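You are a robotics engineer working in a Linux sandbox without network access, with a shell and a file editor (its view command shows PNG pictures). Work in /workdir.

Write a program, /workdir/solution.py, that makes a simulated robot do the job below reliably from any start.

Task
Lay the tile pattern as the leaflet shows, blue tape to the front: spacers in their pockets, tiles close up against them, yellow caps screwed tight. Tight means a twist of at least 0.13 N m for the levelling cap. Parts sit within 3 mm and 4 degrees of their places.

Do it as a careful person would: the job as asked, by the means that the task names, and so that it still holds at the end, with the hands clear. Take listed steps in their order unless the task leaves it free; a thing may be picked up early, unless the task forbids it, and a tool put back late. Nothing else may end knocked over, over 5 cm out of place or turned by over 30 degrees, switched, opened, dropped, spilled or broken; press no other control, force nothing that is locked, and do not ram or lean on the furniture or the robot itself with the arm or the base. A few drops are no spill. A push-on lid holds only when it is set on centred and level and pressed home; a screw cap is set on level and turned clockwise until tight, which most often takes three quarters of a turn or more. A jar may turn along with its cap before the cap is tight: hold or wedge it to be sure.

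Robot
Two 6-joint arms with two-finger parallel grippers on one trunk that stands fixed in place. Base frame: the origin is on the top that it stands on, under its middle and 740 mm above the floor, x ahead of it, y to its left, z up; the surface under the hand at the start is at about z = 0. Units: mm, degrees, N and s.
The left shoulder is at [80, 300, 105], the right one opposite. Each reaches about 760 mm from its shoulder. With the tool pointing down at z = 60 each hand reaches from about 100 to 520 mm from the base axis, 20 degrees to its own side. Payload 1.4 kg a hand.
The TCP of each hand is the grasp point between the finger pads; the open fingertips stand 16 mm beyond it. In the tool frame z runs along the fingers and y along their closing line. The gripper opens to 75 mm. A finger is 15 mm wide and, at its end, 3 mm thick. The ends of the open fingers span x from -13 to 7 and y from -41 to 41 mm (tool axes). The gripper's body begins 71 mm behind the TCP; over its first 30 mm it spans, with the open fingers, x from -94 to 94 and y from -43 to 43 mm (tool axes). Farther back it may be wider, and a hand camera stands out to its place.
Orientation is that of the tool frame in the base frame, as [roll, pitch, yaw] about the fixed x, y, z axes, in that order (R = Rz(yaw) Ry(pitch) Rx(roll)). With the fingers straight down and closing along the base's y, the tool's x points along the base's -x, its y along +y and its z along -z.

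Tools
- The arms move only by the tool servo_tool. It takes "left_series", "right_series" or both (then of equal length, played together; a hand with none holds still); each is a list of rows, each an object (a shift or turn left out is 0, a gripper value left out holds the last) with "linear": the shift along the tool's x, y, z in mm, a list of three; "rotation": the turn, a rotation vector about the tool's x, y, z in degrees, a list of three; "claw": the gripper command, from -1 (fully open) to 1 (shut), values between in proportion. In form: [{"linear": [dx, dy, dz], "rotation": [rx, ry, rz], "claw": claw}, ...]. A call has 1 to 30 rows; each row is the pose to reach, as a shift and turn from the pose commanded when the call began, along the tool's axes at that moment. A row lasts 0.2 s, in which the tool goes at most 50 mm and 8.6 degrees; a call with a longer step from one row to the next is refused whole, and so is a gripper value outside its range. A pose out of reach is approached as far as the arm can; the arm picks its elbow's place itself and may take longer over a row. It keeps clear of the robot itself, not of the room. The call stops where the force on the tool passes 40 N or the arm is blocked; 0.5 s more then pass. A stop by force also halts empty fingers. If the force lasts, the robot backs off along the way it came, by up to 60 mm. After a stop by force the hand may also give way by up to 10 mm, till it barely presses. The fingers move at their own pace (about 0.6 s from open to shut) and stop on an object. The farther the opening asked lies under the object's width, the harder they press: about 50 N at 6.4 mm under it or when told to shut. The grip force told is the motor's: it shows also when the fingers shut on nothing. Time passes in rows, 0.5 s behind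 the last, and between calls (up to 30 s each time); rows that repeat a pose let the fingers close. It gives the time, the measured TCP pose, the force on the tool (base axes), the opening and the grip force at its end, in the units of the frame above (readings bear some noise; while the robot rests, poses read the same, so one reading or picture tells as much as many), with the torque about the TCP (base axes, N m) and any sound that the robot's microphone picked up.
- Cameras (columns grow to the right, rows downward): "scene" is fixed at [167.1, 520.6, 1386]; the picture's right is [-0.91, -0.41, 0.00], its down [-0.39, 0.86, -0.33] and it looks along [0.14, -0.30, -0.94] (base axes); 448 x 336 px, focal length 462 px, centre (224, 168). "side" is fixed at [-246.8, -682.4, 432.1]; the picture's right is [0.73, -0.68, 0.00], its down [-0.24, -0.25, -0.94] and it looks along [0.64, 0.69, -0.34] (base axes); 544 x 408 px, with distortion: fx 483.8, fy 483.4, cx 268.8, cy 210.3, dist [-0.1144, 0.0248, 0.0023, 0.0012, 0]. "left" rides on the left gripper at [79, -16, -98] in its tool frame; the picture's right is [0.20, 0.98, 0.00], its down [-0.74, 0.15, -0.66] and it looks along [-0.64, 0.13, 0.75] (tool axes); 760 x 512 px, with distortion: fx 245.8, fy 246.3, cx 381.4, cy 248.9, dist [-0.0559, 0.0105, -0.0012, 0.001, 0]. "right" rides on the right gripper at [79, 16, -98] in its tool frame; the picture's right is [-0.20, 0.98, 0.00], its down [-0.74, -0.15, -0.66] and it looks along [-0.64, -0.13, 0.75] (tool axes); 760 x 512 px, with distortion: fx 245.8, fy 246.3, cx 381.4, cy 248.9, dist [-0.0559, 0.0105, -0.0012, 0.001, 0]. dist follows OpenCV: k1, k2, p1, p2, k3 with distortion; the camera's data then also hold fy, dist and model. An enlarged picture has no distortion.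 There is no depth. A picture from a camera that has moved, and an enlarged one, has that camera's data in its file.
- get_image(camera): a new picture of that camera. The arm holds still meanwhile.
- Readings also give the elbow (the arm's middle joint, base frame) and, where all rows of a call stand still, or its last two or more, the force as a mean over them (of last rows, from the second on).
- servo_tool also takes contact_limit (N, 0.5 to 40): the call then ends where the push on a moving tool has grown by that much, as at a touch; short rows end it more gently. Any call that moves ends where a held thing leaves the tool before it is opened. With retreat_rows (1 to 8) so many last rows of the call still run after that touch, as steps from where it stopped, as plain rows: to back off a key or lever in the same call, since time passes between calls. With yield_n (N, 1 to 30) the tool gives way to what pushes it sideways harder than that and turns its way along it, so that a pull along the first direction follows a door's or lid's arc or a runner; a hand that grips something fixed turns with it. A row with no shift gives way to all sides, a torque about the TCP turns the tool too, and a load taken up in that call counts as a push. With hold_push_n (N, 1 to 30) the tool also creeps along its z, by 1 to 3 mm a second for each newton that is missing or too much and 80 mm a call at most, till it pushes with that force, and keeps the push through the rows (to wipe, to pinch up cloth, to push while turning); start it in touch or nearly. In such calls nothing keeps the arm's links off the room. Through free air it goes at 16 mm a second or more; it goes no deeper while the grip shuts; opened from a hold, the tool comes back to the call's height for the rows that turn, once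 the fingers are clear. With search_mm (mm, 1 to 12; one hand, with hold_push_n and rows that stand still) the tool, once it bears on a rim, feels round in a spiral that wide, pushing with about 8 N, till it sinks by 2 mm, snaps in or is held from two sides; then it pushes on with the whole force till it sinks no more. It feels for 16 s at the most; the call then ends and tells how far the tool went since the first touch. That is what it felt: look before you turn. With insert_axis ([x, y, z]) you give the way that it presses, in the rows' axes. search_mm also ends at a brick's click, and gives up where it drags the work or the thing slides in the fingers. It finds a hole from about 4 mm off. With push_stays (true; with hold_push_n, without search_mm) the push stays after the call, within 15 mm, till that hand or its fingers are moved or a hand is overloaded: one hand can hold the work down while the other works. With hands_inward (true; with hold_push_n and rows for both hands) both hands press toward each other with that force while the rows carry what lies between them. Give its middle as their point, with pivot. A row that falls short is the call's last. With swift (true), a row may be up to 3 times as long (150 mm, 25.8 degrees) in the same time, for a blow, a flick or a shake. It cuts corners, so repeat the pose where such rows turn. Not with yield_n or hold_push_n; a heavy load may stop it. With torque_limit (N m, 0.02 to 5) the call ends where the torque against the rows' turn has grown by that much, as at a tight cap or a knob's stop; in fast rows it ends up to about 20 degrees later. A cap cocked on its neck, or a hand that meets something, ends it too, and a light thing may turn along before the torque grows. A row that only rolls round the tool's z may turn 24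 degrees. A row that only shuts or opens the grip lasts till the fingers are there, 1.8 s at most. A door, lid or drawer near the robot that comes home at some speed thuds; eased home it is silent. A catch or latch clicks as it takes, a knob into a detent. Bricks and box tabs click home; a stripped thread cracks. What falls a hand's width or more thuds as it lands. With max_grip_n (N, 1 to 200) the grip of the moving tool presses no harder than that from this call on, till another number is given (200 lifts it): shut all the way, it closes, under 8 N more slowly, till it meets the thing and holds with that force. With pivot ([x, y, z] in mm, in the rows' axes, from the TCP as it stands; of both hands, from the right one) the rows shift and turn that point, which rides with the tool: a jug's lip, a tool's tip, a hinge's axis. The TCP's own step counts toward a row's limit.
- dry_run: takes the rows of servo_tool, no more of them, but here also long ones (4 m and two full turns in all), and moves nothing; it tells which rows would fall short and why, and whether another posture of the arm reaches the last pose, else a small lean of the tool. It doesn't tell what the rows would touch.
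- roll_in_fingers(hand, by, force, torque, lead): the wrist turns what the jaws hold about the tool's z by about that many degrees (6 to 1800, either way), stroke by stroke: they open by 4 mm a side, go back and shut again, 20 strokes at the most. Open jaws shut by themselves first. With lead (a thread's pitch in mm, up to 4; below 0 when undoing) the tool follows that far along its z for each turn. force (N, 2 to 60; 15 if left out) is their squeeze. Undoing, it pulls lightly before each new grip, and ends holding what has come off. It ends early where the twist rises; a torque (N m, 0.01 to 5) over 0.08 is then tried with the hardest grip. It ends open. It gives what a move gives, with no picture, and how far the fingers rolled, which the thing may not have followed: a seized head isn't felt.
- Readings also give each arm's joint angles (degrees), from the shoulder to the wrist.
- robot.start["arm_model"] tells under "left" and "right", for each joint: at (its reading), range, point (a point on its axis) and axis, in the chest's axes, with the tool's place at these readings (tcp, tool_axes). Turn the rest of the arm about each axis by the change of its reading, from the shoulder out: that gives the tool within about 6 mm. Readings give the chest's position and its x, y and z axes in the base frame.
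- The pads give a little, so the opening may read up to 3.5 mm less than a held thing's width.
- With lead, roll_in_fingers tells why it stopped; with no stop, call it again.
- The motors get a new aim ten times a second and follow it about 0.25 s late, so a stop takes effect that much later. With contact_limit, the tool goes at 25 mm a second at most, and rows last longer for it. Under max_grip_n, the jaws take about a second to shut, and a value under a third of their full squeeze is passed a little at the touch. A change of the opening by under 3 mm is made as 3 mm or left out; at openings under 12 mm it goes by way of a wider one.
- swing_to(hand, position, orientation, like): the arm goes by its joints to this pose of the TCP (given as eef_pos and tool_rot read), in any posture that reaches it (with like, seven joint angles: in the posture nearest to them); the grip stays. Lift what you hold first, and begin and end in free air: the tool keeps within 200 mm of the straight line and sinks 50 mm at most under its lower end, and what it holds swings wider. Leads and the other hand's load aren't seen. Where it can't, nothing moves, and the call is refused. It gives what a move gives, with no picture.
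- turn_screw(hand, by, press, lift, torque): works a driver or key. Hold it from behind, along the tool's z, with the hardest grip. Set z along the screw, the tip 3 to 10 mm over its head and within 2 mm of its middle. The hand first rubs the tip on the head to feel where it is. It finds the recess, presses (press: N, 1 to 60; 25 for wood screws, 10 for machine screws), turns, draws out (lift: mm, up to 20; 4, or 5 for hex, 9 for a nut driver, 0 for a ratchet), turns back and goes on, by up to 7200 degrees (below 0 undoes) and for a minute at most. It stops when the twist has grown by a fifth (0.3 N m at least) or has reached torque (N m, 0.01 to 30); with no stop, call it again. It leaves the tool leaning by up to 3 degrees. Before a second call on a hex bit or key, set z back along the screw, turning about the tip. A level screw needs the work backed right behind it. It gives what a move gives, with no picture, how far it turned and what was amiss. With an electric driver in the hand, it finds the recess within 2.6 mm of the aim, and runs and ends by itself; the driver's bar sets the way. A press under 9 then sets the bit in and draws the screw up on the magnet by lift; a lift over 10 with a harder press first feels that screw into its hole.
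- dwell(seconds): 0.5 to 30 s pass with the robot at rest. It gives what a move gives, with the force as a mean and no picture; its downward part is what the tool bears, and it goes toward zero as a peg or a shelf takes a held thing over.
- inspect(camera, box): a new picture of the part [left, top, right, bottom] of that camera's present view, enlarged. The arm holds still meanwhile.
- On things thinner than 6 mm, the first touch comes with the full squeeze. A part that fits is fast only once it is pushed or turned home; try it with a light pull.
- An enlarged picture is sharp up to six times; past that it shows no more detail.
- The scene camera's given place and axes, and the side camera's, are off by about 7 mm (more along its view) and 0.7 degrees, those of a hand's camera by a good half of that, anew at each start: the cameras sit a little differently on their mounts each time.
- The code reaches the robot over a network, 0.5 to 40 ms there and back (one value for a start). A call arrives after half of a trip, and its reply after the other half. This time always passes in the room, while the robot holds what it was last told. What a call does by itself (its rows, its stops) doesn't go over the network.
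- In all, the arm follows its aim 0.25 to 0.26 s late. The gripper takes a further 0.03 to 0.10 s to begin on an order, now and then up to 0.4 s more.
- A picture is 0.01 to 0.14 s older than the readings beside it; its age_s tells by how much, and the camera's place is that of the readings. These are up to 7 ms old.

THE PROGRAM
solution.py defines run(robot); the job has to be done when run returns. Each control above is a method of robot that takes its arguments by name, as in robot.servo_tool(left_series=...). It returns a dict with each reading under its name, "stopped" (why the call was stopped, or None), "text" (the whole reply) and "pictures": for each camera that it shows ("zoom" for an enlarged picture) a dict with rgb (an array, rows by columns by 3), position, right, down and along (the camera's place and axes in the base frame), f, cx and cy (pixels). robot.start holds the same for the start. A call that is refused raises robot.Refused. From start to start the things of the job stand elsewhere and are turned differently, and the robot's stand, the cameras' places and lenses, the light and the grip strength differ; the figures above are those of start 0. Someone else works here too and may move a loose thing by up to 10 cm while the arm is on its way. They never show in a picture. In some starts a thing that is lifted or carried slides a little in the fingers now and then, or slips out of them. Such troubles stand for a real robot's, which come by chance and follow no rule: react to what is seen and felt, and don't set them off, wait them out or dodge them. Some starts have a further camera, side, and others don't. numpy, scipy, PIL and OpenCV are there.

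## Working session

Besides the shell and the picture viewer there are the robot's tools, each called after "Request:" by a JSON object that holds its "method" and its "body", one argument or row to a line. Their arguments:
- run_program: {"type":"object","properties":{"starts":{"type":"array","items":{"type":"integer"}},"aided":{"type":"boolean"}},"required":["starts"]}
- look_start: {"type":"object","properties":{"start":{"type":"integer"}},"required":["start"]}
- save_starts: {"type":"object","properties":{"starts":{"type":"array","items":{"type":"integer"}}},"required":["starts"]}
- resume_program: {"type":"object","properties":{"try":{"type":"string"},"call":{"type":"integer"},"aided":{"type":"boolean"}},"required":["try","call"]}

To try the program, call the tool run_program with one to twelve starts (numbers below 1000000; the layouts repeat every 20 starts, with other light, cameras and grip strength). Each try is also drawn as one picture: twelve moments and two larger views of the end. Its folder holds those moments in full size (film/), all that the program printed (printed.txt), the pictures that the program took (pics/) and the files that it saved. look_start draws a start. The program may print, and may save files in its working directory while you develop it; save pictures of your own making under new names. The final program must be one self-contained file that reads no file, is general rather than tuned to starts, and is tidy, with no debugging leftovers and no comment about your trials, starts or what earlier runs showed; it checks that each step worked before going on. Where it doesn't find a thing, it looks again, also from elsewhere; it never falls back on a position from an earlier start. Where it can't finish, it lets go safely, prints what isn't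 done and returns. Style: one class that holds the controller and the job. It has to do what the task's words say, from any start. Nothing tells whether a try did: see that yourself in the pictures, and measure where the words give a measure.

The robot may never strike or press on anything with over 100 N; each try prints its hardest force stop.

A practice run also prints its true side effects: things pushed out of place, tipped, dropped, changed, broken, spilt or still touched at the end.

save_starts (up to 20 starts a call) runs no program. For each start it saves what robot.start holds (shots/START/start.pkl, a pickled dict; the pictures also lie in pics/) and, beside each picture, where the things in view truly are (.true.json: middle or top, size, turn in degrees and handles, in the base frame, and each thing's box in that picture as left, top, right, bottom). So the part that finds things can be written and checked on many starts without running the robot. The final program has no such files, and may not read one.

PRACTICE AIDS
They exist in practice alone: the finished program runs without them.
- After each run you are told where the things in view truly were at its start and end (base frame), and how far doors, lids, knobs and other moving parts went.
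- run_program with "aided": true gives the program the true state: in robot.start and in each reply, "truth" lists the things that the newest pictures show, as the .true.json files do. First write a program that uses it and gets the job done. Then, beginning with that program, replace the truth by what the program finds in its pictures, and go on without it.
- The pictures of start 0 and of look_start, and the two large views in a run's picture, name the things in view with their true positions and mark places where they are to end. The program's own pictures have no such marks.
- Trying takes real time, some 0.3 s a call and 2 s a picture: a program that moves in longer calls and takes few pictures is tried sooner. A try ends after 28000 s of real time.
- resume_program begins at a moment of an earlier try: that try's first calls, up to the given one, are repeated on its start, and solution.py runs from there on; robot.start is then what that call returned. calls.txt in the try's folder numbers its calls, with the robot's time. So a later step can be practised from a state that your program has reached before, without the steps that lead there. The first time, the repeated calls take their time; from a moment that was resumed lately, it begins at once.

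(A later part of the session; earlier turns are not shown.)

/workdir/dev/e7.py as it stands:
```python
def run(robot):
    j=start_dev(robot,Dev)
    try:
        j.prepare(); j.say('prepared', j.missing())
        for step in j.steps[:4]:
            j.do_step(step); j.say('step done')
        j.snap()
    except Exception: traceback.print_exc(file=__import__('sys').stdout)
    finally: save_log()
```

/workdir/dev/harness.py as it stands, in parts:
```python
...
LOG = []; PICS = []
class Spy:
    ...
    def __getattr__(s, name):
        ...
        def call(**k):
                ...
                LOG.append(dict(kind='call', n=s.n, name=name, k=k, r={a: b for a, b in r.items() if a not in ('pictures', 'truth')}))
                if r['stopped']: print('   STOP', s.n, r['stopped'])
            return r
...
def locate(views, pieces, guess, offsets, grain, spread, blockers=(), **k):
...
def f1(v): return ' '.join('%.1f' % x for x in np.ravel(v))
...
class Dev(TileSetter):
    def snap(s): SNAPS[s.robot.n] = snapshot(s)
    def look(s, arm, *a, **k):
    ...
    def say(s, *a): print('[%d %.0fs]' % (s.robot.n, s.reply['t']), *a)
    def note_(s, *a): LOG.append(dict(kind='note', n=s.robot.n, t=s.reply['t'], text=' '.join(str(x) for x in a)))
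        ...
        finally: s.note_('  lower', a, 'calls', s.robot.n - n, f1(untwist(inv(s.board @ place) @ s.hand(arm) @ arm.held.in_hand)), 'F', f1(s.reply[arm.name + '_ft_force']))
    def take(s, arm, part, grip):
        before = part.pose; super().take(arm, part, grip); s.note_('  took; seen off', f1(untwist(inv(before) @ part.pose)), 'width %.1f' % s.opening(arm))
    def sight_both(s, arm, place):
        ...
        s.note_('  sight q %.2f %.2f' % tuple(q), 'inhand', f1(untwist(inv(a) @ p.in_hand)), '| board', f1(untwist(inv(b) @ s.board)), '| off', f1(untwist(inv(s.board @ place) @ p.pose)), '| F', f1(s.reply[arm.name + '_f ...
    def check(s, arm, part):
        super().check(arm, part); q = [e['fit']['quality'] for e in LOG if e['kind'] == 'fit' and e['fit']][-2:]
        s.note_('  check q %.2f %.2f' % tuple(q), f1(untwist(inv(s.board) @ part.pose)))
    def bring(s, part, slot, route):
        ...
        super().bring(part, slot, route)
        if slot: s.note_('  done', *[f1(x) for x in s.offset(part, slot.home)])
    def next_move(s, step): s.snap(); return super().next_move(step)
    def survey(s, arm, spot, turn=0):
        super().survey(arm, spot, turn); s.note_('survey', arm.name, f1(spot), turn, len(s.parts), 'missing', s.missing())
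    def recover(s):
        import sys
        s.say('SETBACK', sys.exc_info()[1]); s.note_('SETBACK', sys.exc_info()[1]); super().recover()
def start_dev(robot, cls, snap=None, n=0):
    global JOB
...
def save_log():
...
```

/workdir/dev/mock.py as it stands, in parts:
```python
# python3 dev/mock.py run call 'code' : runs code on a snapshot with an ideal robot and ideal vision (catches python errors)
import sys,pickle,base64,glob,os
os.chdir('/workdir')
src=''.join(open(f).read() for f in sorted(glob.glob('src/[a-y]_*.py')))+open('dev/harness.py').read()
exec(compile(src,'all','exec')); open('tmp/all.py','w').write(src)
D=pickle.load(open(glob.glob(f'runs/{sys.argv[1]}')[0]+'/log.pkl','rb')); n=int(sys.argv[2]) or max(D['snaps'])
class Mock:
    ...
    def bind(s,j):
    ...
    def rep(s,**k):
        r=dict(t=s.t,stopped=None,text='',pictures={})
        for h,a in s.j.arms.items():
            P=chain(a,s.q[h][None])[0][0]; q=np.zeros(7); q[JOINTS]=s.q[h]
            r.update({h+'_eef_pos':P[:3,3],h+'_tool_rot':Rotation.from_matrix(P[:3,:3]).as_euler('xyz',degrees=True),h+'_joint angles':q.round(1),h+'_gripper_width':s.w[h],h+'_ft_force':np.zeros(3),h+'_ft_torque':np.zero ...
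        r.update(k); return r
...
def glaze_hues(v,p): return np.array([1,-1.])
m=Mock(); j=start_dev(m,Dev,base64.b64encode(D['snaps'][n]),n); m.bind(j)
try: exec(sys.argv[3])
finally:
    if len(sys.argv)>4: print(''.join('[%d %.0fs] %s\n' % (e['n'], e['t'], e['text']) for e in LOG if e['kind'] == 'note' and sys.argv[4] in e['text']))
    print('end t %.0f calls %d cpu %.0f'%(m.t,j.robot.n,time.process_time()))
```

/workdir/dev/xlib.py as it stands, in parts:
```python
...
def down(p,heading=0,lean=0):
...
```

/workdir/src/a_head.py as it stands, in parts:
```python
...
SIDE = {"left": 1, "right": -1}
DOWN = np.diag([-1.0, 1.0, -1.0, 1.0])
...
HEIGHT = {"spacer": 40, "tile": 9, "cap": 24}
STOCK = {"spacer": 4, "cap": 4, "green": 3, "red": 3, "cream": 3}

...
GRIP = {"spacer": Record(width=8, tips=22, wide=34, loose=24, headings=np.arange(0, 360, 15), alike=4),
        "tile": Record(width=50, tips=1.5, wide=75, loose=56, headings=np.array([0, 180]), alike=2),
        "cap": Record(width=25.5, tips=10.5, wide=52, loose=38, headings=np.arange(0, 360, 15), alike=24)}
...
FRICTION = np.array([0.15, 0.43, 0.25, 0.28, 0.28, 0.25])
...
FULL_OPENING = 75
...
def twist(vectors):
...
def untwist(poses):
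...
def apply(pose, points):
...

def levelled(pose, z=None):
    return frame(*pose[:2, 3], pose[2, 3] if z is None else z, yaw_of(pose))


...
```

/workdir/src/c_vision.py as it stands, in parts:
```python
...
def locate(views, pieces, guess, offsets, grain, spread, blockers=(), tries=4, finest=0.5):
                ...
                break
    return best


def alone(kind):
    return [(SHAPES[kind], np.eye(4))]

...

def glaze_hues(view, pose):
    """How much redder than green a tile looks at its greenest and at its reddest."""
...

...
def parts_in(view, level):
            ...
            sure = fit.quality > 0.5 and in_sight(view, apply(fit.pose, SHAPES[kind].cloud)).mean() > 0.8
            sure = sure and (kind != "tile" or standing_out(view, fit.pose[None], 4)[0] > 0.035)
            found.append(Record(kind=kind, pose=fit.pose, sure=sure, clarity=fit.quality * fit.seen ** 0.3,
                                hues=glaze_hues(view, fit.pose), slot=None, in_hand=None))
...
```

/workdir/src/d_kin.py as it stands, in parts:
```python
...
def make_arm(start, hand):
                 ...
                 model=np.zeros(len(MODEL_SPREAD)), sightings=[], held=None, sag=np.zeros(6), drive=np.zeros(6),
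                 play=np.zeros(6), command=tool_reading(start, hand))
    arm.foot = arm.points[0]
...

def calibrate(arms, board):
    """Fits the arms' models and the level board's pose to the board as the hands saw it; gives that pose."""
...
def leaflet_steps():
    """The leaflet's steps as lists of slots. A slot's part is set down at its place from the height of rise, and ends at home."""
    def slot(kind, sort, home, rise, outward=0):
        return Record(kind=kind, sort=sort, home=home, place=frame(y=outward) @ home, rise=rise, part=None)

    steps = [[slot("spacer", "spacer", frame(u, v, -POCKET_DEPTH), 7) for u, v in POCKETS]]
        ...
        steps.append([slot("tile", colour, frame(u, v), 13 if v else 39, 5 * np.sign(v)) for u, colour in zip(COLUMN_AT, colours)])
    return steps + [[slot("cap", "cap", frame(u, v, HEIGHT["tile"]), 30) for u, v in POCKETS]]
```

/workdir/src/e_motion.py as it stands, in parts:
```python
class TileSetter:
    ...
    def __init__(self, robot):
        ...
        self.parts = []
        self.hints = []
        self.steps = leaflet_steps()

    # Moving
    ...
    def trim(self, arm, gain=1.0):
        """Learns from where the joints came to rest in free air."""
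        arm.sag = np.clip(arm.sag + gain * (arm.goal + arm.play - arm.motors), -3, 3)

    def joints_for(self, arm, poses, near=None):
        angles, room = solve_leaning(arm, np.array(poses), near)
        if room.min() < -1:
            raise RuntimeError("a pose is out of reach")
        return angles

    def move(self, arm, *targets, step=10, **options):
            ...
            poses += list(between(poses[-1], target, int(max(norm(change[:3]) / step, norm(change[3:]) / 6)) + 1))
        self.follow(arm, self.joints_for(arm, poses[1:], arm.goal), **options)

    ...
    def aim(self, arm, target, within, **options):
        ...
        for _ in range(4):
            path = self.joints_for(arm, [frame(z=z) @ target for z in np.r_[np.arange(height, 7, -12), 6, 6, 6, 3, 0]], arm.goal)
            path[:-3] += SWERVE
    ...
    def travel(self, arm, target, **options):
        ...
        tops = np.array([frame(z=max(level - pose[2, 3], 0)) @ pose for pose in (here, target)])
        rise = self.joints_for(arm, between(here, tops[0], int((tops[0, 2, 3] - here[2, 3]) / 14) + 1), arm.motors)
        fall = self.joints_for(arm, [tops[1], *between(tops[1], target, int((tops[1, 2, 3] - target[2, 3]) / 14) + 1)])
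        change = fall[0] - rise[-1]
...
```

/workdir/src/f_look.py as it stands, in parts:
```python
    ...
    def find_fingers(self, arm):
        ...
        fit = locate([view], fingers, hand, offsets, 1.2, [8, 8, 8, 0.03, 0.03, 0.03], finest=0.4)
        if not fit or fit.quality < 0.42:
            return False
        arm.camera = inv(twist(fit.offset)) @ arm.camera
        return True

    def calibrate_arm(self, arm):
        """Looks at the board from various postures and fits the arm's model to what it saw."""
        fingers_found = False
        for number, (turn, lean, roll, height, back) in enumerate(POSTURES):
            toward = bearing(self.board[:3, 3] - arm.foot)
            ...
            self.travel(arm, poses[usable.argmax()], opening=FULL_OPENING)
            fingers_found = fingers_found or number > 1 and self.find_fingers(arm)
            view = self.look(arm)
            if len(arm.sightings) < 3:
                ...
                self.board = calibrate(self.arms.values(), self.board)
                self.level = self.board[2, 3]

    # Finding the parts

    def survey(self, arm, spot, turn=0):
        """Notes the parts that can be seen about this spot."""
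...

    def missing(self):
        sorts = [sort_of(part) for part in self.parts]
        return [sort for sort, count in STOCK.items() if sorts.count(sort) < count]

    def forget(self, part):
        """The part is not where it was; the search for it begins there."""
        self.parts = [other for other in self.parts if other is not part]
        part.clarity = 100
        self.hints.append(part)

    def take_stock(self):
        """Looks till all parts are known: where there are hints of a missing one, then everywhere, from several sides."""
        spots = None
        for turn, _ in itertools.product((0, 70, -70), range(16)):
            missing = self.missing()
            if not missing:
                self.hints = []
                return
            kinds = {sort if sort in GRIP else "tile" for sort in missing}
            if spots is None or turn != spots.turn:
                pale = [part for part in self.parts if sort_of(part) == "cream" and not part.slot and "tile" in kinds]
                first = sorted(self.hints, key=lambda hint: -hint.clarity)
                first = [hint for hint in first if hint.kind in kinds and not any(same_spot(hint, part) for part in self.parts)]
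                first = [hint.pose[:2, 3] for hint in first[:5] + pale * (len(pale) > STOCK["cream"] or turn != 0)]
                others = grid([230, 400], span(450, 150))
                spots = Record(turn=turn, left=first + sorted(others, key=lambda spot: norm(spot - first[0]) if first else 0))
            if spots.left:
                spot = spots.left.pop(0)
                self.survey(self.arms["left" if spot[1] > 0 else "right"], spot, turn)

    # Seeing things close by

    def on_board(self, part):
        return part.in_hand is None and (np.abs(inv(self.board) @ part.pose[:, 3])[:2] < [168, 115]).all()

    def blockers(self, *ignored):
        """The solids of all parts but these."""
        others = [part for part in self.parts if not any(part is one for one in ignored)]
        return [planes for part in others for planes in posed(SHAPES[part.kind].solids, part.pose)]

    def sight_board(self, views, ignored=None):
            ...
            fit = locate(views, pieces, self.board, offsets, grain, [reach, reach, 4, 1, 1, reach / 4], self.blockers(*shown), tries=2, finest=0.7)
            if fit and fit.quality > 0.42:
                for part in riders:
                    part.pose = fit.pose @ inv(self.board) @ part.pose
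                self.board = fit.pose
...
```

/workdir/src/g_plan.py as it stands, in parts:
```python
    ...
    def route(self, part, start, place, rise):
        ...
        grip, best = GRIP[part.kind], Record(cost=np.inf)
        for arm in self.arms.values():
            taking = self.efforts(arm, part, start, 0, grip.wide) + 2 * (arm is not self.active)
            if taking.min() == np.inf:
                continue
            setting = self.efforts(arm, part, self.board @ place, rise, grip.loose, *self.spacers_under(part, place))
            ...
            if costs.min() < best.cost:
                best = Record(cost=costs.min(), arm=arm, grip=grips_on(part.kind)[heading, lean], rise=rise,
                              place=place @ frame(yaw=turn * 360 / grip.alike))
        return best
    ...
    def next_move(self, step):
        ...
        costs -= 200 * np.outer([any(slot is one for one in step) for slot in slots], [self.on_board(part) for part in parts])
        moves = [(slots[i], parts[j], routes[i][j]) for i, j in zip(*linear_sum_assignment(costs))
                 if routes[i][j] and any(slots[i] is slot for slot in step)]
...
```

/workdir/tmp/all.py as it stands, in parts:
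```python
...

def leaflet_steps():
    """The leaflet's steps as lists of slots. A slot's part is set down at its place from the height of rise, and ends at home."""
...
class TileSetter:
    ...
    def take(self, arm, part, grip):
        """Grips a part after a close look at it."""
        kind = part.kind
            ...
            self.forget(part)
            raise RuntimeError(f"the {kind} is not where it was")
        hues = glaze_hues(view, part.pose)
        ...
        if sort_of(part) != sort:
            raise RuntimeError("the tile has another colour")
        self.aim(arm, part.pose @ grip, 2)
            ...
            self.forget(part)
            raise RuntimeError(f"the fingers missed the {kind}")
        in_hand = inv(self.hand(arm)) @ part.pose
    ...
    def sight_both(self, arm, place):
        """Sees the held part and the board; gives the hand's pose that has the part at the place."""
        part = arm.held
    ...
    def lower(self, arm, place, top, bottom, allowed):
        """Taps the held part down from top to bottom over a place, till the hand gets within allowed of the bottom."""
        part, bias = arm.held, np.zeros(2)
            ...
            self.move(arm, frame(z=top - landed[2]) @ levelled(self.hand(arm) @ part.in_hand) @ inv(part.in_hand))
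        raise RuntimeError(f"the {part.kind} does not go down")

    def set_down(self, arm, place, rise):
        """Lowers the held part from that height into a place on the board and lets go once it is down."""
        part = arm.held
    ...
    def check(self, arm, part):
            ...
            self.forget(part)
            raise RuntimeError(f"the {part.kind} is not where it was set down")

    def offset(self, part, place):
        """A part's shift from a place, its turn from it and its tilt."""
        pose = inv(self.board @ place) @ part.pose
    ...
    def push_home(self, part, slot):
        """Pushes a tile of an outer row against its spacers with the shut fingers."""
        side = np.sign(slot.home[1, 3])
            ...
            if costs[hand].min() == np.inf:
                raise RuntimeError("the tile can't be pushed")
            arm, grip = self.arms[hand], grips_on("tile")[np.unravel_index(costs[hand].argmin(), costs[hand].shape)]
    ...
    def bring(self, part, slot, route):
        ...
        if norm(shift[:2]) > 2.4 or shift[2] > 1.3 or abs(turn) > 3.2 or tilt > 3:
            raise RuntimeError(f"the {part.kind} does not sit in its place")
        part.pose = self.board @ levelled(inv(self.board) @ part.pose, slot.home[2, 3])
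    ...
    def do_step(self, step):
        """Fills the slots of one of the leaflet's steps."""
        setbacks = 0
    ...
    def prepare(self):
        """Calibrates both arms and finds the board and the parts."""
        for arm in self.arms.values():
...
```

```bash
cd /workdir && python3 - <<'P'
import re
def sub(f,a,b,n=1):
    s=open(f).read(); assert s.count(a)>=1,(f,a); assert n==0 or s.count(a)==n,(f,a,s.count(a)); open(f,'w').write(s.replace(a,b))
# head
sub('src/a_head.py','''STOCK = {''','''CAP_SEAT = 10.1
CAP_PITCH = 2.5
CAP_TWIST = 0.17
STOCK = {''')
# vision
sub('src/c_vision.py','''def glaze_hues(view, pose):''','''def unevenness(view, pose):
    """How much the colour changes along a tile's face."""
    face = apply(pose, grid(span(42, 3), span(18, 6), [9]))
    seen, colours = in_sight(view, face).reshape(-1, 7), colours_at(view, face).reshape(-1, 7, 3)
    steps = norm(colours[2:] - colours[:-2], axis=2) / (norm(colours[2:] + colours[:-2], axis=2) + 60)
    return np.percentile(np.r_[steps[seen[2:] & seen[:-2]], 0], 90)


def glaze_hues(view, pose):''')
sub('src/c_vision.py','''            sure = sure and (kind != "tile" or standing_out(view, fit.pose[None], 4)[0] > 0.035)
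''','''            if sure and kind == "tile":
                rough = unevenness(view, fit.pose)
                sure = rough < 0.125 and standing_out(view, fit.pose[None], 4)[0] > 0.03 + 0.1 * rough
''')
sub('src/c_vision.py','''    return best



def polish''','''    return best


def polish''')
# motion
sub('src/e_motion.py','''    """The leaflet's steps as lists of slots. A slot's part is set down at its place from the height of rise, and ends at home."""
    def slot(kind, sort, home, rise, outward=0):
        return Record(kind=kind, sort=sort, home=home, place=frame(y=outward) @ home, rise=rise, part=None)
''','''    """The leaflet's steps as lists of slots. A slot's part is set down at its place from the height of rise, and ends at home."""
    def slot(kind, sort, home, rise, outward=0, upward=0):
        return Record(kind=kind, sort=sort, home=home, place=frame(0, outward, upward) @ home, rise=rise, part=None, done=False)
''')
sub('src/e_motion.py','''frame(u, v, HEIGHT["tile"]), 30) for''','''frame(u, v, HEIGHT["tile"]), 21, upward=CAP_SEAT) for''')
sub('src/e_motion.py','''        self.hints = []
''','''        self.hints = []
        self.stock_known = False
''')
sub('src/e_motion.py','''        arm.sag = np.clip(arm.sag + gain * (arm.goal + arm.play - arm.motors), -3, 3)

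    def joints_for(self, arm, poses, near=None):
        angles, room = solve_leaning(arm, np.array(poses), near)
        if room.min() < -1:
            raise RuntimeError("a pose is out of reach")
        return angles
''','''        lag = arm.goal + arm.play - arm.motors
        if np.abs(lag).max() < 2.5:
            arm.sag = np.clip(arm.sag + gain * lag, -2, 2)
        else:
            arm.command = chain(arm, (arm.motors + arm.sag + arm.drive * FRICTION)[None])[0][0]
            arm.goal = arm.motors - arm.play

    def joints_for(self, arm, poses, near=None, slack=1):
        angles, room = solve_leaning(arm, np.array(poses), near)
        if room.min() < -slack:
            raise RuntimeError("a pose is out of reach")
        return np.clip(angles, arm.limits[:, 0] + 0.4, arm.limits[:, 1] - 0.4)
''')
sub('src/e_motion.py','''        self.follow(arm, self.joints_for(arm, poses[1:], arm.goal), **options)''','''        self.follow(arm, self.joints_for(arm, poses[1:], arm.goal, 4), **options)''')
sub('src/e_motion.py','''6, 6, 6, 3, 0]], arm.goal)''','''6, 6, 6, 3, 0]], arm.goal, 12)''')
sub('src/e_motion.py','''/ 14) + 1), arm.motors)''','''/ 14) + 1), arm.motors, 20)''')
sub('src/e_motion.py','''int((tops[1, 2, 3] - target[2, 3]) / 14) + 1)])''','''int((tops[1, 2, 3] - target[2, 3]) / 14) + 1)], None, 12)''')
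sub('src/d_kin.py','''play=np.zeros(6), command''','''play=np.zeros(6), fingers_found=False, command''')
s=open('src/f_look.py').read()
s=s.replace('''        if not fit or fit.quality < 0.42:
            return False
        arm.camera = inv(twist(fit.offset)) @ arm.camera
        return True
''','''        if fit and fit.quality > 0.42:
            arm.camera, arm.fingers_found = inv(twist(fit.offset)) @ arm.camera, True
''').replace('''        fingers_found = False
        for number''','''        for number''').replace('''            fingers_found = fingers_found or number > 1 and self.find_fingers(arm)
''','''            if number > 1 and not arm.fingers_found:
                self.find_fingers(arm)
''').replace('''                self.level = self.board[2, 3]

''','''                self.level = self.board[2, 3]
        if not is_calibrated(arm):
            raise RuntimeError(f"the {arm.name} arm can't be calibrated")

''')
i=s.index('    def missing(self):')
s=s[:i]+'''    def missing(self):
        sorts = [sort_of(part) for part in self.parts]
        return [sort for sort, count in STOCK.items() if sorts.count(sort) < count]

    def forget(self, *parts):
        """These parts are not where they were; the search for them begins there."""
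        for part in parts:
            self.parts = [other for other in self.parts if other is not part]
            part.clarity = 100
            self.hints.append(part)
        self.stock_known = False

    def search(self, turn):
        """Looks from one side till no part is missing: where there are hints of one, then everywhere."""
        kinds = {sort if sort in GRIP else "tile" for sort in self.missing()}
        hints = [hint for hint in self.hints if hint.kind in kinds and not any(same_spot(hint, part) for part in self.parts)]
        spots = np.array([hint.pose[:2, 3] for hint in hints]).reshape(-1, 2)
        first = list(spots[peaks(spots, np.array([hint.clarity for hint in hints]), 60, 4)])
        pale = [part.pose[:2, 3] for part in self.parts if sort_of(part) == "cream" and "tile" in kinds]
        first += pale * (len(pale) > STOCK["cream"])
        kin = [part.pose[:2, 3] for part in self.parts if part.kind in kinds and not self.on_board(part)]
        middle = first[0] if first else np.mean(kin, 0) if kin else self.board[:2, 3]
        for spot in first + sorted(grid([240, 370, 500], self.board[1, 3] + span(420, 140)), key=lambda spot: norm(spot - middle)):
            if self.missing():
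                self.survey(self.arms["left" if spot[1] > 0 else "right"], spot, turn)

    def take_stock(self, step):
        """Searches once for whatever is missing, and again from other sides for what this step needs."""
        for turn in (0, 70, -70):
            needed = {slot.sort for slot in step if not slot.part} - {sort_of(part) for part in self.parts if not part.slot}
            if needed or not self.stock_known:
                self.search(turn)
                self.stock_known = True
        if not self.missing():
            self.hints = []

    # Seeing things close by

    def on_board(self, part):
        return part.in_hand is None and (np.abs(inv(self.board) @ part.pose[:, 3])[:2] < [168, 115]).all()

    def blockers(self, *ignored):
        """The solids of all parts but these."""
        others = [part for part in self.parts if not any(part is one for one in ignored)]
        return [planes for part in others for planes in posed(SHAPES[part.kind].solids, part.pose)]

    def sight_board(self, views, ignored=None):
        """Finds the board anew, with what lies on it, as seen from where the hand is now."""
        riders = [part for part in self.parts if self.on_board(part)]
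        shown = [part for part in riders if part is not ignored]
        pieces = alone("board") + [(SHAPES[part.kind], inv(self.board) @ part.pose) for part in shown]
        best = Record(quality=0.25, pose=None)
        for reach, grain in ((6, 2), (24, 3), (110, 6)):
            if best.quality < (0.5 if reach < 100 else 0.38):
                offsets = grid(span(reach, grain), span(reach, grain), span(3, 3), [0], [0], span(reach / 5, grain / 2))
                spread = [reach, reach, 4, 1, 1, reach / 4]
                fit = locate(views, pieces, self.board, offsets, grain, spread, self.blockers(*shown), tries=2, finest=0.7)
                best = fit if fit and fit.quality > best.quality + 0.04 else best
        if best.pose is None:
            raise RuntimeError("the board is not where it was")
        for part in riders:
            part.pose = best.pose @ inv(self.board) @ part.pose
        self.board = best.pose

    def sight_part(self, views, part, reach, tilt=1.0, level=None):
        """Finds a part that lies within reach of where it is thought to be, or flat at this level over the board."""
        kind, grain = part.kind, max(1.5, reach / 7)
        guess, lift = (part.pose, 4) if level is None else (self.board @ levelled(inv(self.board) @ part.pose, level), 0.3)
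        turn = {"tile": 0.7 * reach, "spacer": 1.5 * reach, "cap": 0.01}[kind]
        tilts = span(2 * tilt, 5)
        offsets = grid(span(reach, grain), span(reach, grain), span(lift * reach / 8, 2 * grain), tilts, tilts, span(turn, 2 * grain))
        spread = np.array([reach, reach, lift, tilt, tilt, turn])
        blockers = self.blockers(part) + posed(SHAPES["board"].solids, self.board) * (level is not None)
        fit = locate(views, alone(kind), guess, offsets, grain, spread, blockers, tries=3)
        if not fit or fit.quality < (0.4 if norm(fit.offset[:2]) < 8 else 0.55):
            return False
        part.pose = polish(views, alone(kind), fit, guess, spread, blockers).pose
        return True

    def sight_held(self, arm, views):
        """Finds how the held part sits in the fingers."""
        part, hand = arm.held, self.hand(arm)
        pinch = frame(z=GRIP[part.kind].tips + 4, yaw=bearing(inv(part.in_hand)[:3, 1]) - 90)
        spin = {"tile": 1, "spacer": 10, "cap": 0.01}[part.kind]
        pieces, guess, spread = [(SHAPES[part.kind], inv(pinch))], hand @ part.in_hand @ pinch, np.array([5, 2, 5, 1.5, 8, spin])
        offsets = grid(span(9, 1.5), span(3, 1.5), span(9, 1.5), [0], span(15, 3.75), span(spin, 5))
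        blockers = self.blockers(part) + posed(SHAPES["board"].solids, self.board)
        fit = locate(views, pieces, guess, offsets, 1.5, spread, blockers, tries=3)
        if not fit or fit.quality < 0.3:
            raise RuntimeError(f"the {part.kind} is not seen in the fingers")
        part.pose = polish(views, pieces, fit, guess, spread, blockers).pose @ inv(pinch)
        part.in_hand = inv(hand) @ part.pose
'''
open('src/f_look.py','w').write(s)
sub('src/d_kin.py','''def calibrate(arms, board):''','''def is_calibrated(arm):
    return arm.fingers_found and len(arm.sightings) >= 4


def calibrate(arms, board):''')
# plan
sub('src/g_plan.py','''        for arm in self.arms.values():
            taking = self.efforts(arm, part, start, 0, grip.wide) + 2 * (arm is not self.active)
''','''        for arm, opening in itertools.product(self.arms.values(), (grip.wide, grip.loose)):
            taking = self.efforts(arm, part, start, 0, opening) + 2 * (arm is not self.active) + 30 * (opening < grip.wide)
''')
sub('src/g_plan.py','''            if taking.min() == np.inf:
''','''            if taking.min() >= best.cost:
''')
sub('src/g_plan.py','''grip=grips_on(part.kind)[heading, lean], rise=rise,
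''','''grip=grips_on(part.kind)[heading, lean], opening=opening, rise=rise,
''')
s=open('src/g_plan.py').read()
i=s.index('        moves = [(slots[i]')
s=s[:i]+'''        shares = set(zip(*linear_sum_assignment(costs)))
        moves = [((i, j) not in shares, route.cost < np.inf, not self.on_board(parts[j]), slots[i].place[0, 3] == 0, route.cost, i, j)
                 for i, row in enumerate(routes) for j, route in enumerate(row) if route and any(slots[i] is slot for slot in step)]
        for *_, cost, i, j in sorted(moves):
            route = routes[i][j] if cost < np.inf else self.relay(parts[j], slots[i])
            if route:
                return parts[j], slots[i] if cost < np.inf else None, route
        self.forget(*parts)
        raise RuntimeError(f"no {step[0].kind} can be brought to its place")

    def stroke_for(self, slot):
        """The arm that turns a slot's cap best, its grip at the start of a stroke and how far the stroke goes."""
        best = Record(cost=np.inf)
        for arm in self.arms.values():
            costs = self.efforts(arm, slot.part, self.board @ slot.home, 30, GRIP["cap"].loose, *self.spacers_under(slot.part, slot.home))
            for count in range(4, 15):
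                worst = np.max([np.roll(costs, back, 0) for back in range(count)], 0) - 6 * count + 8 * (arm is not self.active)
                if worst.min() < best.cost:
                    grip = grips_on("cap")[np.unravel_index(worst.argmin(), worst.shape)]
                    best = Record(cost=worst.min(), arm=arm, grip=frame(z=2) @ grip, sweep=15 * (count - 1))
        if best.cost == np.inf:
            raise RuntimeError("the cap can't be turned")
        return best
'''
open('src/g_plan.py','w').write(s)
P
cat > src/h_work.py <<'P'

    # Taking and setting down

    def take(self, part, route):
        """Grips a part after a close look at it."""
        arm, kind = route.arm, part.kind
        self.travel(arm, frame(z=HEIGHT[kind] - GRIP[kind].tips + 22) @ part.pose @ route.grip, opening=route.opening)
        sort, view = sort_of(part), self.look_closely(arm, kind, part.pose, margin=16)
        if not self.sight_part([view], part, 14):
            self.forget(part)
            raise RuntimeError(f"the {kind} is not where it was")
        hues = glaze_hues(view, part.pose)
        part.hues = np.array([min(part.hues[0], hues[0]), max(part.hues[1], hues[1])])
        if sort_of(part) != sort:
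            raise RuntimeError("the tile has another colour")
        self.aim(arm, part.pose @ route.grip, 2)
        self.set_fingers(arm, 0, max_grip_n=200)
        if not self.holds(arm, part):
            self.forget(part)
            raise RuntimeError(f"the fingers missed the {kind}")
        in_hand = inv(self.hand(arm)) @ part.pose
        part.in_hand = frame(y=-apply(in_hand, [0, 0, GRIP[kind].tips])[1]) @ in_hand
        arm.held = part

    def holds(self, arm, part):
        return -5 < self.opening(arm) - GRIP[part.kind].width < 3

    def sight_both(self, arm, place):
        """Sees the held part and the board; gives the hand's pose that has the part at the place."""
        part = arm.held
        if not self.holds(arm, part):
            raise RuntimeError(f"the {part.kind} has slipped out of the fingers")
        part.pose = self.hand(arm) @ part.in_hand
        views = [self.look(arm), self.look_closely(arm, part.kind, part.pose, self.board @ place)]
        self.sight_board(views)
        self.sight_held(arm, views[1:])
        return self.board @ place @ inv(part.in_hand)

    def lower(self, arm, place, top, bottom, allowed):
        """Taps the held part down from top to bottom over a place, till the hand gets within allowed of the bottom."""
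        part, bias = arm.held, np.zeros(2)
        for attempt in range(12):
            goal = self.sight_both(arm, place) if attempt % 3 == 2 else self.board @ place @ inv(part.in_hand)
            self.move(arm, frame(*bias, top) @ goal, frame(*bias, top) @ goal, frame(*bias, bottom) @ goal, step=5)
            landed = (self.hand(arm) @ part.in_hand - self.board @ place)[:3, 3]
            if landed[2] < bottom + allowed:
                return
            bias = np.clip(bias - 0.5 * landed[:2], -3, 3)
            self.move(arm, frame(z=top - landed[2]) @ levelled(self.hand(arm) @ part.in_hand) @ inv(part.in_hand))
        raise RuntimeError(f"the {part.kind} does not go down")

    def set_down(self, arm, place, rise):
        """Lowers the held part from that height into a place on the board and lets go once it is down."""
        part = arm.held
        self.travel(arm, frame(z=rise + 5) @ self.board @ place @ inv(part.in_hand))
        self.aim(arm, frame(z=rise) @ self.sight_both(arm, place), 1.6)
        if rise > 20:
            self.lower(arm, place, rise, rise - 11, 4.5)
            rise = min(rise - 11, 13)
        self.lower(arm, place, rise, -4, 6.4)
        self.let_go(arm)
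        self.check(arm, part, place[2, 3])

    def let_go(self, arm):
        """Opens the fingers and lifts them clear."""
        part, kind = arm.held, arm.held.kind
        part.pose = self.hand(arm) @ part.in_hand
        self.set_fingers(arm, GRIP[kind].loose)
        arm.held = part.in_hand = None
        self.lift(arm, HEIGHT[kind] - GRIP[kind].tips + 22)

    def lift(self, arm, height):
        self.move(arm, frame(z=height) @ true_chain(arm, arm.goal[None])[0][0])

    def check(self, arm, part, level):
        """Measures where a part lies on the board, at about this level; looks again from higher up if need be."""
        for reach, tilt in ((6, 3), (14, 6)):
            views = [self.look(arm), self.look_closely(arm, part.kind, part.pose, margin=reach + 2)]
            self.sight_board(views, part)
            if part.kind == "tile" and self.sight_part(views[1:], part, reach, 0.15, level) or self.sight_part(views[1:], part, reach, tilt):
                return
            self.lift(arm, 20)
        if not part.slot:
            self.forget(part)
        raise RuntimeError(f"the {part.kind} is not where it was set down")

    def offset(self, part, place):
        """A part's shift from a place, its turn from it and its tilt."""
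        pose = inv(self.board @ place) @ part.pose
        return pose[:3, 3], wrap(yaw_of(pose), 360 / GRIP[part.kind].alike) * (part.kind != "cap"), tilt_of(pose)

    def sits(self, part, place, slack=0):
        shift, turn, tilt = self.offset(part, place)
        return norm(shift[:2]) < 2.4 + slack and shift[2] < 2.2 and abs(turn) < 3.2 + slack and tilt < 3.5 + slack

    # Pushing and screwing home

    def push_home(self, slot):
        """Pushes a tile of an outer row against its spacers with the shut fingers."""
        part, side, lag = slot.part, np.sign(slot.home[1, 3]), 1.8 if slot.home[0, 3] else 3.5
        for _ in range(6):
            shift, turn, _ = self.offset(part, slot.home)
            gap, slope = side * shift[1], side * np.radians(turn)
            if gap + 45 * slope * -np.sign(slot.home[0, 3] or -slope) < 0.7 and gap < 1.1 and abs(turn) < 2:
                return
            along = np.clip(1040 * slope / max(gap, 0.5), -34, 34)
            way = gap + slope * along + lag
            touch = self.board @ slot.home @ frame(shift[0] + along + np.clip(along, -5, 5), side * (28.6 + gap + slope * along), 1)
            start, near, end = (touch @ frame(y=side * y) for y in (5, 0.5, -way))
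            costs = {hand: np.maximum(self.efforts(arm, part, start, 8, 0), self.efforts(arm, part, end, 0, 0)) + 20 * (arm is not self.active)
                     for hand, arm in self.arms.items()}
            hand = min(costs, key=lambda name: costs[name].min())
            if costs[hand].min() == np.inf:
                raise RuntimeError("the tile can't be pushed")
            arm, grip = self.arms[hand], grips_on("tile")[np.unravel_index(costs[hand].argmin(), costs[hand].shape)]
            above = frame(z=26) @ start @ grip
            if arm is not self.active or norm(untwist(inv(above) @ self.hand(arm)) / [1, 1, 1, 0.3, 0.3, 0.3]) > 90:
                self.travel(arm, above, opening=0)
                self.check(arm, part, 0)
                continue
            self.move(arm, above, opening=0)
            self.aim(arm, start @ grip, 1.6)
            self.move(arm, near @ grip, end @ grip, end @ grip, step=2.5)
            self.move(arm, end @ frame(y=4 * side) @ grip, above)
            part.pose = self.board @ slot.home @ frame(shift[0], side * gap / 3, 0, yaw_of(inv(self.board @ slot.home) @ part.pose) - turn)
            self.check(arm, part, 0)
            lag = min(lag + 0.8, 4)

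    def turn_cap(self, stroke, axis, turns, **options):
        """Takes the hand about a cap's axis through these clockwise turns, along the thread; gives the torque on it."""
        poses = [axis @ frame(z=-CAP_PITCH * turn / 360, yaw=-turn) @ stroke.grip for turn in turns]
        self.follow(stroke.arm, self.joints_for(stroke.arm, poses, None, 4), **options)
        return self.reply[stroke.arm.name + "_ft_torque"][2]

    def screw_down(self, slot):
        """Spins a cap down in long strokes with a light grip, then tightens it degree by degree with a firm one."""
        cap, stroke = slot.part, self.stroke_for(slot)
        arm, heights, drags, stopped = stroke.arm, [np.inf], [], False
        self.travel(arm, frame(z=30) @ self.board @ levelled(inv(self.board) @ cap.pose, yaw=0) @ stroke.grip, opening=GRIP["cap"].loose)
        self.check(arm, cap, None)
        for _ in range(40):
            axis, height = self.board @ levelled(inv(self.board) @ cap.pose, yaw=0), self.offset(cap, slot.home)[0][2]
            if norm(self.miss(arm, axis @ stroke.grip)[:3]) > 2.2:
                self.aim(arm, axis @ stroke.grip, 2)
            if height < 2 and (stopped or height > heights[-1] - 0.4):
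                turned = self.tighten(stroke, axis, np.median(drags))
                if turned < stroke.sweep:
                    break
            elif len(heights) > 5 and height > heights[-5] - 0.8:
                raise RuntimeError("the cap does not run down")
            else:
                turned, stopped = self.spin(stroke, axis)
            heights.append(height)
            self.set_fingers(arm, GRIP["cap"].loose)
            back = np.r_[np.arange(turned - 10, 0, -20), 0, 0, 0]
            drags.append(-self.turn_cap(stroke, frame(z=-CAP_PITCH * turned / 360) @ axis, back, swift=True))
            cap.pose = frame(z=-CAP_PITCH * turned / 360) @ cap.pose
            if not self.sight_part([self.look_closely(arm, "cap", cap.pose)], cap, 5, 2):
                raise RuntimeError("the cap is not seen on its spacer")
        else:
            raise RuntimeError("the cap does not get tight")
        self.set_fingers(arm, GRIP["cap"].loose)
        self.lift(arm, 30)
        self.check(arm, cap, None)

    def spin(self, stroke, axis):
        """One stroke with a grip that slips before it does harm; gives how far it went and whether the twist stopped it."""
        self.set_fingers(stroke.arm, 0, max_grip_n=10)
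        turns = np.r_[2, 6, 12, 20, np.linspace(32, stroke.sweep, max(stroke.sweep - 10, 0) // 13)]
        try:
            self.turn_cap(stroke, frame(z=-1) @ axis, turns, swift=True, torque_limit=0.15)
        except RuntimeError as stop:
            if "torque" not in str(stop):
                raise
            heading = bearing((axis @ stroke.grip)[:3, 1]) - bearing(self.hand(stroke.arm)[:3, 1])
            return wrap(heading - 90) + 90, True
        return stroke.sweep, False

    def tighten(self, stroke, axis, drag):
        """Turns on till the twist, less the wrist's own drag, is enough; gives how far that was."""
        self.set_fingers(stroke.arm, 0, max_grip_n=40)
        turned, twist_felt = 0, 0
        while twist_felt < CAP_TWIST and turned < stroke.sweep:
            turned += 1.2 if twist_felt > 0.04 or turned < 5 else 3
            twist_felt = self.turn_cap(stroke, frame(z=-1) @ axis, [turned] * 4) - max(drag, 0.03)
        return turned

    # The job

    def bring(self, part, slot, route):
        """Carries a part along a route, and sees that it sits at its slot's place, if it has one."""
        self.take(part, route)
        self.set_down(route.arm, route.place, route.rise)
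        if slot:
            if not self.sits(part, slot.place, 3 * (slot.place != slot.home).any()):
                raise RuntimeError(f"the {part.kind} does not sit in its place")
            part.slot, slot.part = slot, part

    def finish(self, slot):
        """Pushes or screws a part home, and sees that it sits there."""
        if slot.kind == "cap":
            self.screw_down(slot)
        elif slot.kind == "tile" and slot.home[1, 3]:
            self.push_home(slot)
        if not self.sits(slot.part, slot.home):
            raise RuntimeError(f"the {slot.kind} is not home")
        slot.part.pose = self.board @ levelled(inv(self.board) @ slot.part.pose, slot.home[2, 3])
        slot.done = True

    def put_away(self, arm):
        """Sets the held part down on a free spot of the board, by touch if it can't be done by sight."""
        part = arm.held
        turns = range(0, 360, 360 // GRIP[part.kind].alike)
        places = np.array([place @ frame(yaw=turn) for place in self.resting_places(part) for turn in turns]).reshape(-1, 4, 4)
        if len(places):
            place = places[strain(arm, frame(z=10) @ self.board @ places @ inv(part.in_hand)).argmin()]
            try:
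                return self.set_down(arm, place, 13)
            except RuntimeError:
                if not arm.held:
                    raise
                self.travel(arm, frame(z=-3) @ self.board @ place @ inv(part.in_hand))
        self.let_go(arm)
        self.forget(part)

    def recover(self):
        """Frees both hands after a setback."""
        for arm in self.arms.values():
            part = arm.held
            if part and self.holds(arm, part):
                self.put_away(arm)
            elif part:
                part.pose, part.in_hand, arm.held = self.hand(arm) @ part.in_hand, None, None
                self.forget(part)
            elif arm is self.active and 3 < self.opening(arm) < 70:
                self.set_fingers(arm, min(self.opening(arm) + 10, FULL_OPENING))

    def persist(self, action, *arguments):
        """Does an action; after a setback, frees the hands and takes it up again."""
        for attempt in range(8):
            try:
                if attempt:
                    self.recover()
                return action(*arguments)
            except (RuntimeError, self.robot.Refused) as setback:
                reason = setback
                self.setback(setback)
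        raise RuntimeError(reason)

    def setback(self, setback):
        pass

    def do_step(self, step):
        """Fills the slots of one of the leaflet's steps."""
        while not all(slot.done for slot in step):
            unfinished = [slot for slot in step if slot.part and not slot.done]
            if unfinished:
                self.finish(unfinished[0])
            else:
                self.take_stock(step)
                self.bring(*self.next_move(step))

    def prepare(self):
        """Calibrates both arms and finds the board and the parts."""
        for arm in self.arms.values():
            self.park(arm)
        if self.board is None:
            self.find_board()
        for arm in self.arms.values():
            if not is_calibrated(arm):
                self.calibrate_arm(arm)
            for x, y in ((130, 260), (130, 410), (30, 410), (-70, 410), (-70, 260), (30, 260)):
                self.survey(arm, self.board[:2, 3] + [x, y * SIDE[arm.name]])

    def withdraw(self):
        self.recover()
        for arm in sorted(self.arms.values(), key=lambda arm: arm is not self.active):
            self.park(arm)

    def work(self):
        """Does the job, and tells what is left undone."""
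        try:
            self.persist(self.prepare)
            for step in self.steps:
                self.persist(self.do_step, step)
        except RuntimeError as reason:
            print("Gave up:", reason)
        try:
            self.persist(self.withdraw)
        except RuntimeError as reason:
            print("The hands may not be clear:", reason)
        left = [f"{slot.sort} at {slot.home[:2, 3]}" for step in self.steps for slot in step if not slot.done]
        print("Not done: " + ", ".join(left) if left else "All parts are home and the caps are tight.")
P
cat > src/z_run.py <<'P'


def run(robot):
    TileSetter(robot).work()
P
python3 - <<'P'
def sub(f,a,b,n=1):
    s=open(f).read(); assert s.count(a)==n,(f,a,s.count(a)); open(f,'w').write(s.replace(a,b))
import os; os.chdir('/workdir')
sub('src/a_head.py','''def levelled(pose, z=None):
    return frame(*pose[:2, 3], pose[2, 3] if z is None else z, yaw_of(pose))''','''def levelled(pose, z=None, yaw=None):
    return frame(*pose[:2, 3], pose[2, 3] if z is None else z, yaw_of(pose) if yaw is None else yaw)''')
H='dev/harness.py'
sub(H,'''    def take(s, arm, part, grip):
        before = part.pose; super().take(arm, part, grip); s.note_''','''    def take(s, part, route):
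        arm = route.arm; before = part.pose; super().take(part, route); s.note_''')
sub(H,'''    def check(s, arm, part):
        super().check(arm, part); q''','''    def check(s, arm, part, level):
        super().check(arm, part, level); q''')
sub(H,'''        if slot: s.note_('  done', *[f1(x) for x in s.offset(part, slot.home)])
''','''    def finish(s, slot):
        if slot.kind == 'cap' or slot.kind == 'tile' and slot.home[1, 3]: s.snap()
        super().finish(slot); s.note_('  done', *[f1(x) for x in s.offset(slot.part, slot.home)])
    def stroke_for(s, slot):
        r = super().stroke_for(slot); s.note_('  stroke', r.arm.name, 'sweep', r.sweep, 'lean %.0f cost %.0f' % (tilt_of(r.grip @ DOWN), r.cost)); return r
    def spin(s, stroke, axis):
        a = stroke.arm; m = s.miss(a, axis @ stroke.grip); r = super().spin(stroke, axis)
        s.note_('  spin at', f1((inv(s.board) @ axis)[:3, 3] - [0, 0, 9]), 'miss', f1(m[:3]), '-> %.0f' % r[0], r[1], 'T %.2f w %.1f' % (s.reply[a.name + '_ft_torque'][2], s.opening(a))); return r
    def tighten(s, stroke, axis, drag):
        n = len(LOG); r = super().tighten(stroke, axis, drag)
        s.note_('  tighten at', f1((inv(s.board) @ axis)[:3, 3] - [0, 0, 9]), 'drag %.2f turned %.0f' % (drag, r), ' '.join('%.2f' % e['r'][stroke.arm.name + '_ft_torque'][2] for e in LOG[n:] if e['kind'] == 'call')); return r
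''')
sub(H,'''    def recover(s):
        import sys
        s.say('SETBACK', sys.exc_info()[1]); s.note_('SETBACK', sys.exc_info()[1]); super().recover()
''','''    def setback(s, e): s.say('SETBACK', str(e)[:90]); s.note_('SETBACK', e)
''')
sub(H,"if r['stopped']: print(","if r['stopped'] and 'torque' not in r['stopped']: print(")
open('dev/e7.py','w').write('''def run(robot):
    j=start_dev(robot,Dev)
    try: j.work(); j.say('end')
    except Exception: print(traceback.format_exc()[-900:])
    finally: save_log()
''')
sub('dev/mock.py','''m=Mock(); j=start_dev(m,Dev,base64.b64encode(D['snaps'][n]),n); m.bind(j)
''','''m=Mock(); j=start_dev(m,Dev,base64.b64encode(D['snaps'][n]),n); m.bind(j)
if not hasattr(j,'stock_known'):
    j.stock_known=True; old=j.steps; j.steps=leaflet_steps()
    for a,b in zip(sum(old,[]),sum(j.steps,[])):
        if a.part: b.part=a.part; b.done=True; a.part.slot=b
    for a in j.arms.values(): a.fingers_found=True
''')
sub('dev/mock.py','''h+'_ft_torque':np.zeros(3)''','''h+'_ft_torque':np.array([0,0,.25*(getattr(s,'grip',0)==40 and s.w[h]<30)])''')
sub('dev/mock.py','''        for h,a in s.j.arms.items():
            rows=''','''        s.grip=k.get('max_grip_n',getattr(s,'grip',0))
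        for h,a in s.j.arms.items():
            rows=''')
P
python3 dev/mock.py 013_start9 172 '
j.parts=[p for p in j.parts if not(p.kind=="tile" and p.pose[2,3]>31)]
print(j.missing())
j.parts.append(Record(**{**vars([p for p in j.parts if sort_of(p)=="cream" and not p.slot][0]),"pose":frame(413,330,24,90)})); j.parts.append(Record(**{**vars([p for p in j.parts if sort_of(p)=="green" and not p.slot][0]),"pose":frame(207,-321,24,90)})) if 0 else 0
j.parts=[p for p in j.parts if norm(p.pose[:2,3]-[413,330])>1]
print(j.missing())
for st in j.steps: j.persist(j.do_step,st)
j.withdraw()' ' ' | grep -v "aim\|sight\|took\|lower" | cut -c1-130 | head -120
```

```text
[]
[]

end t 0 calls 172 cpu 1Traceback (most recent call last):
  File "<stdin>", line 33, in <module>
  File "<stdin>", line 3, in sub
AssertionError: ('src/e_motion.py', '    """The leaflet\'s steps as lists of slots. A slot\'s part is set down at its place from the height of rise, and ends at home."""\n    def slot(kind, sort, home, rise, outward=0):\n        return Record(kind=kind, sort=sort, home=home, place=frame(y=outward) @ home, rise=rise, part=None)\n')
Traceback (most recent call last):
  File "/workdir/dev/mock.py", line 50, in <module>
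    try: exec(sys.argv[3])
         ~~~~^^^^^^^^^^^^^
  File "<string>", line 7, in <module>
  File "all", line 1370, in persist
  File "all", line 1381, in do_step
  File "all", line 1381, in <genexpr>
AttributeError: 'types.SimpleNamespace' object has no attribute 'done'
```

```bash
cd /workdir && grep -n "def leaflet_steps\|^class " src/* && python3 - <<'P'
def sub(f,a,b,n=1):
    s=open(f).read(); assert s.count(a)==n,(f,a,s.count(a)); open(f,'w').write(s.replace(a,b))
import glob
F=[f for f in glob.glob('src/*.py') if 'def leaflet_steps' in open(f).read()][0]; print(F)
print(open(F).read()[open(F).read().index('def leaflet_steps')-20:][:700])
P
```

```text
src/d_kin.py:138:def leaflet_steps():
src/e_motion.py:2:class TileSetter:
src/d_kin.py
ame(*values[:4])



def leaflet_steps():
    """The leaflet's steps as lists of slots. A slot's part is set down at its place from the height of rise, and ends at home."""
    def slot(kind, sort, home, rise, outward=0):
        return Record(kind=kind, sort=sort, home=home, place=frame(y=outward) @ home, rise=rise, part=None)

    steps = [[slot("spacer", "spacer", frame(u, v, -POCKET_DEPTH), 7) for u, v in POCKETS]]
    for row, colours in PATTERN.items():
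        v = ROW_AT[row]
        steps.append([slot("tile", colour, frame(u, v), 13 if v else 39, 5 * np.sign(v)) for u, colour in zip(COLUMN_AT, colours)])
    return steps + [[slot("cap", "cap", frame(u, v, HEIGHT["tile"]), 30) for u, v
```

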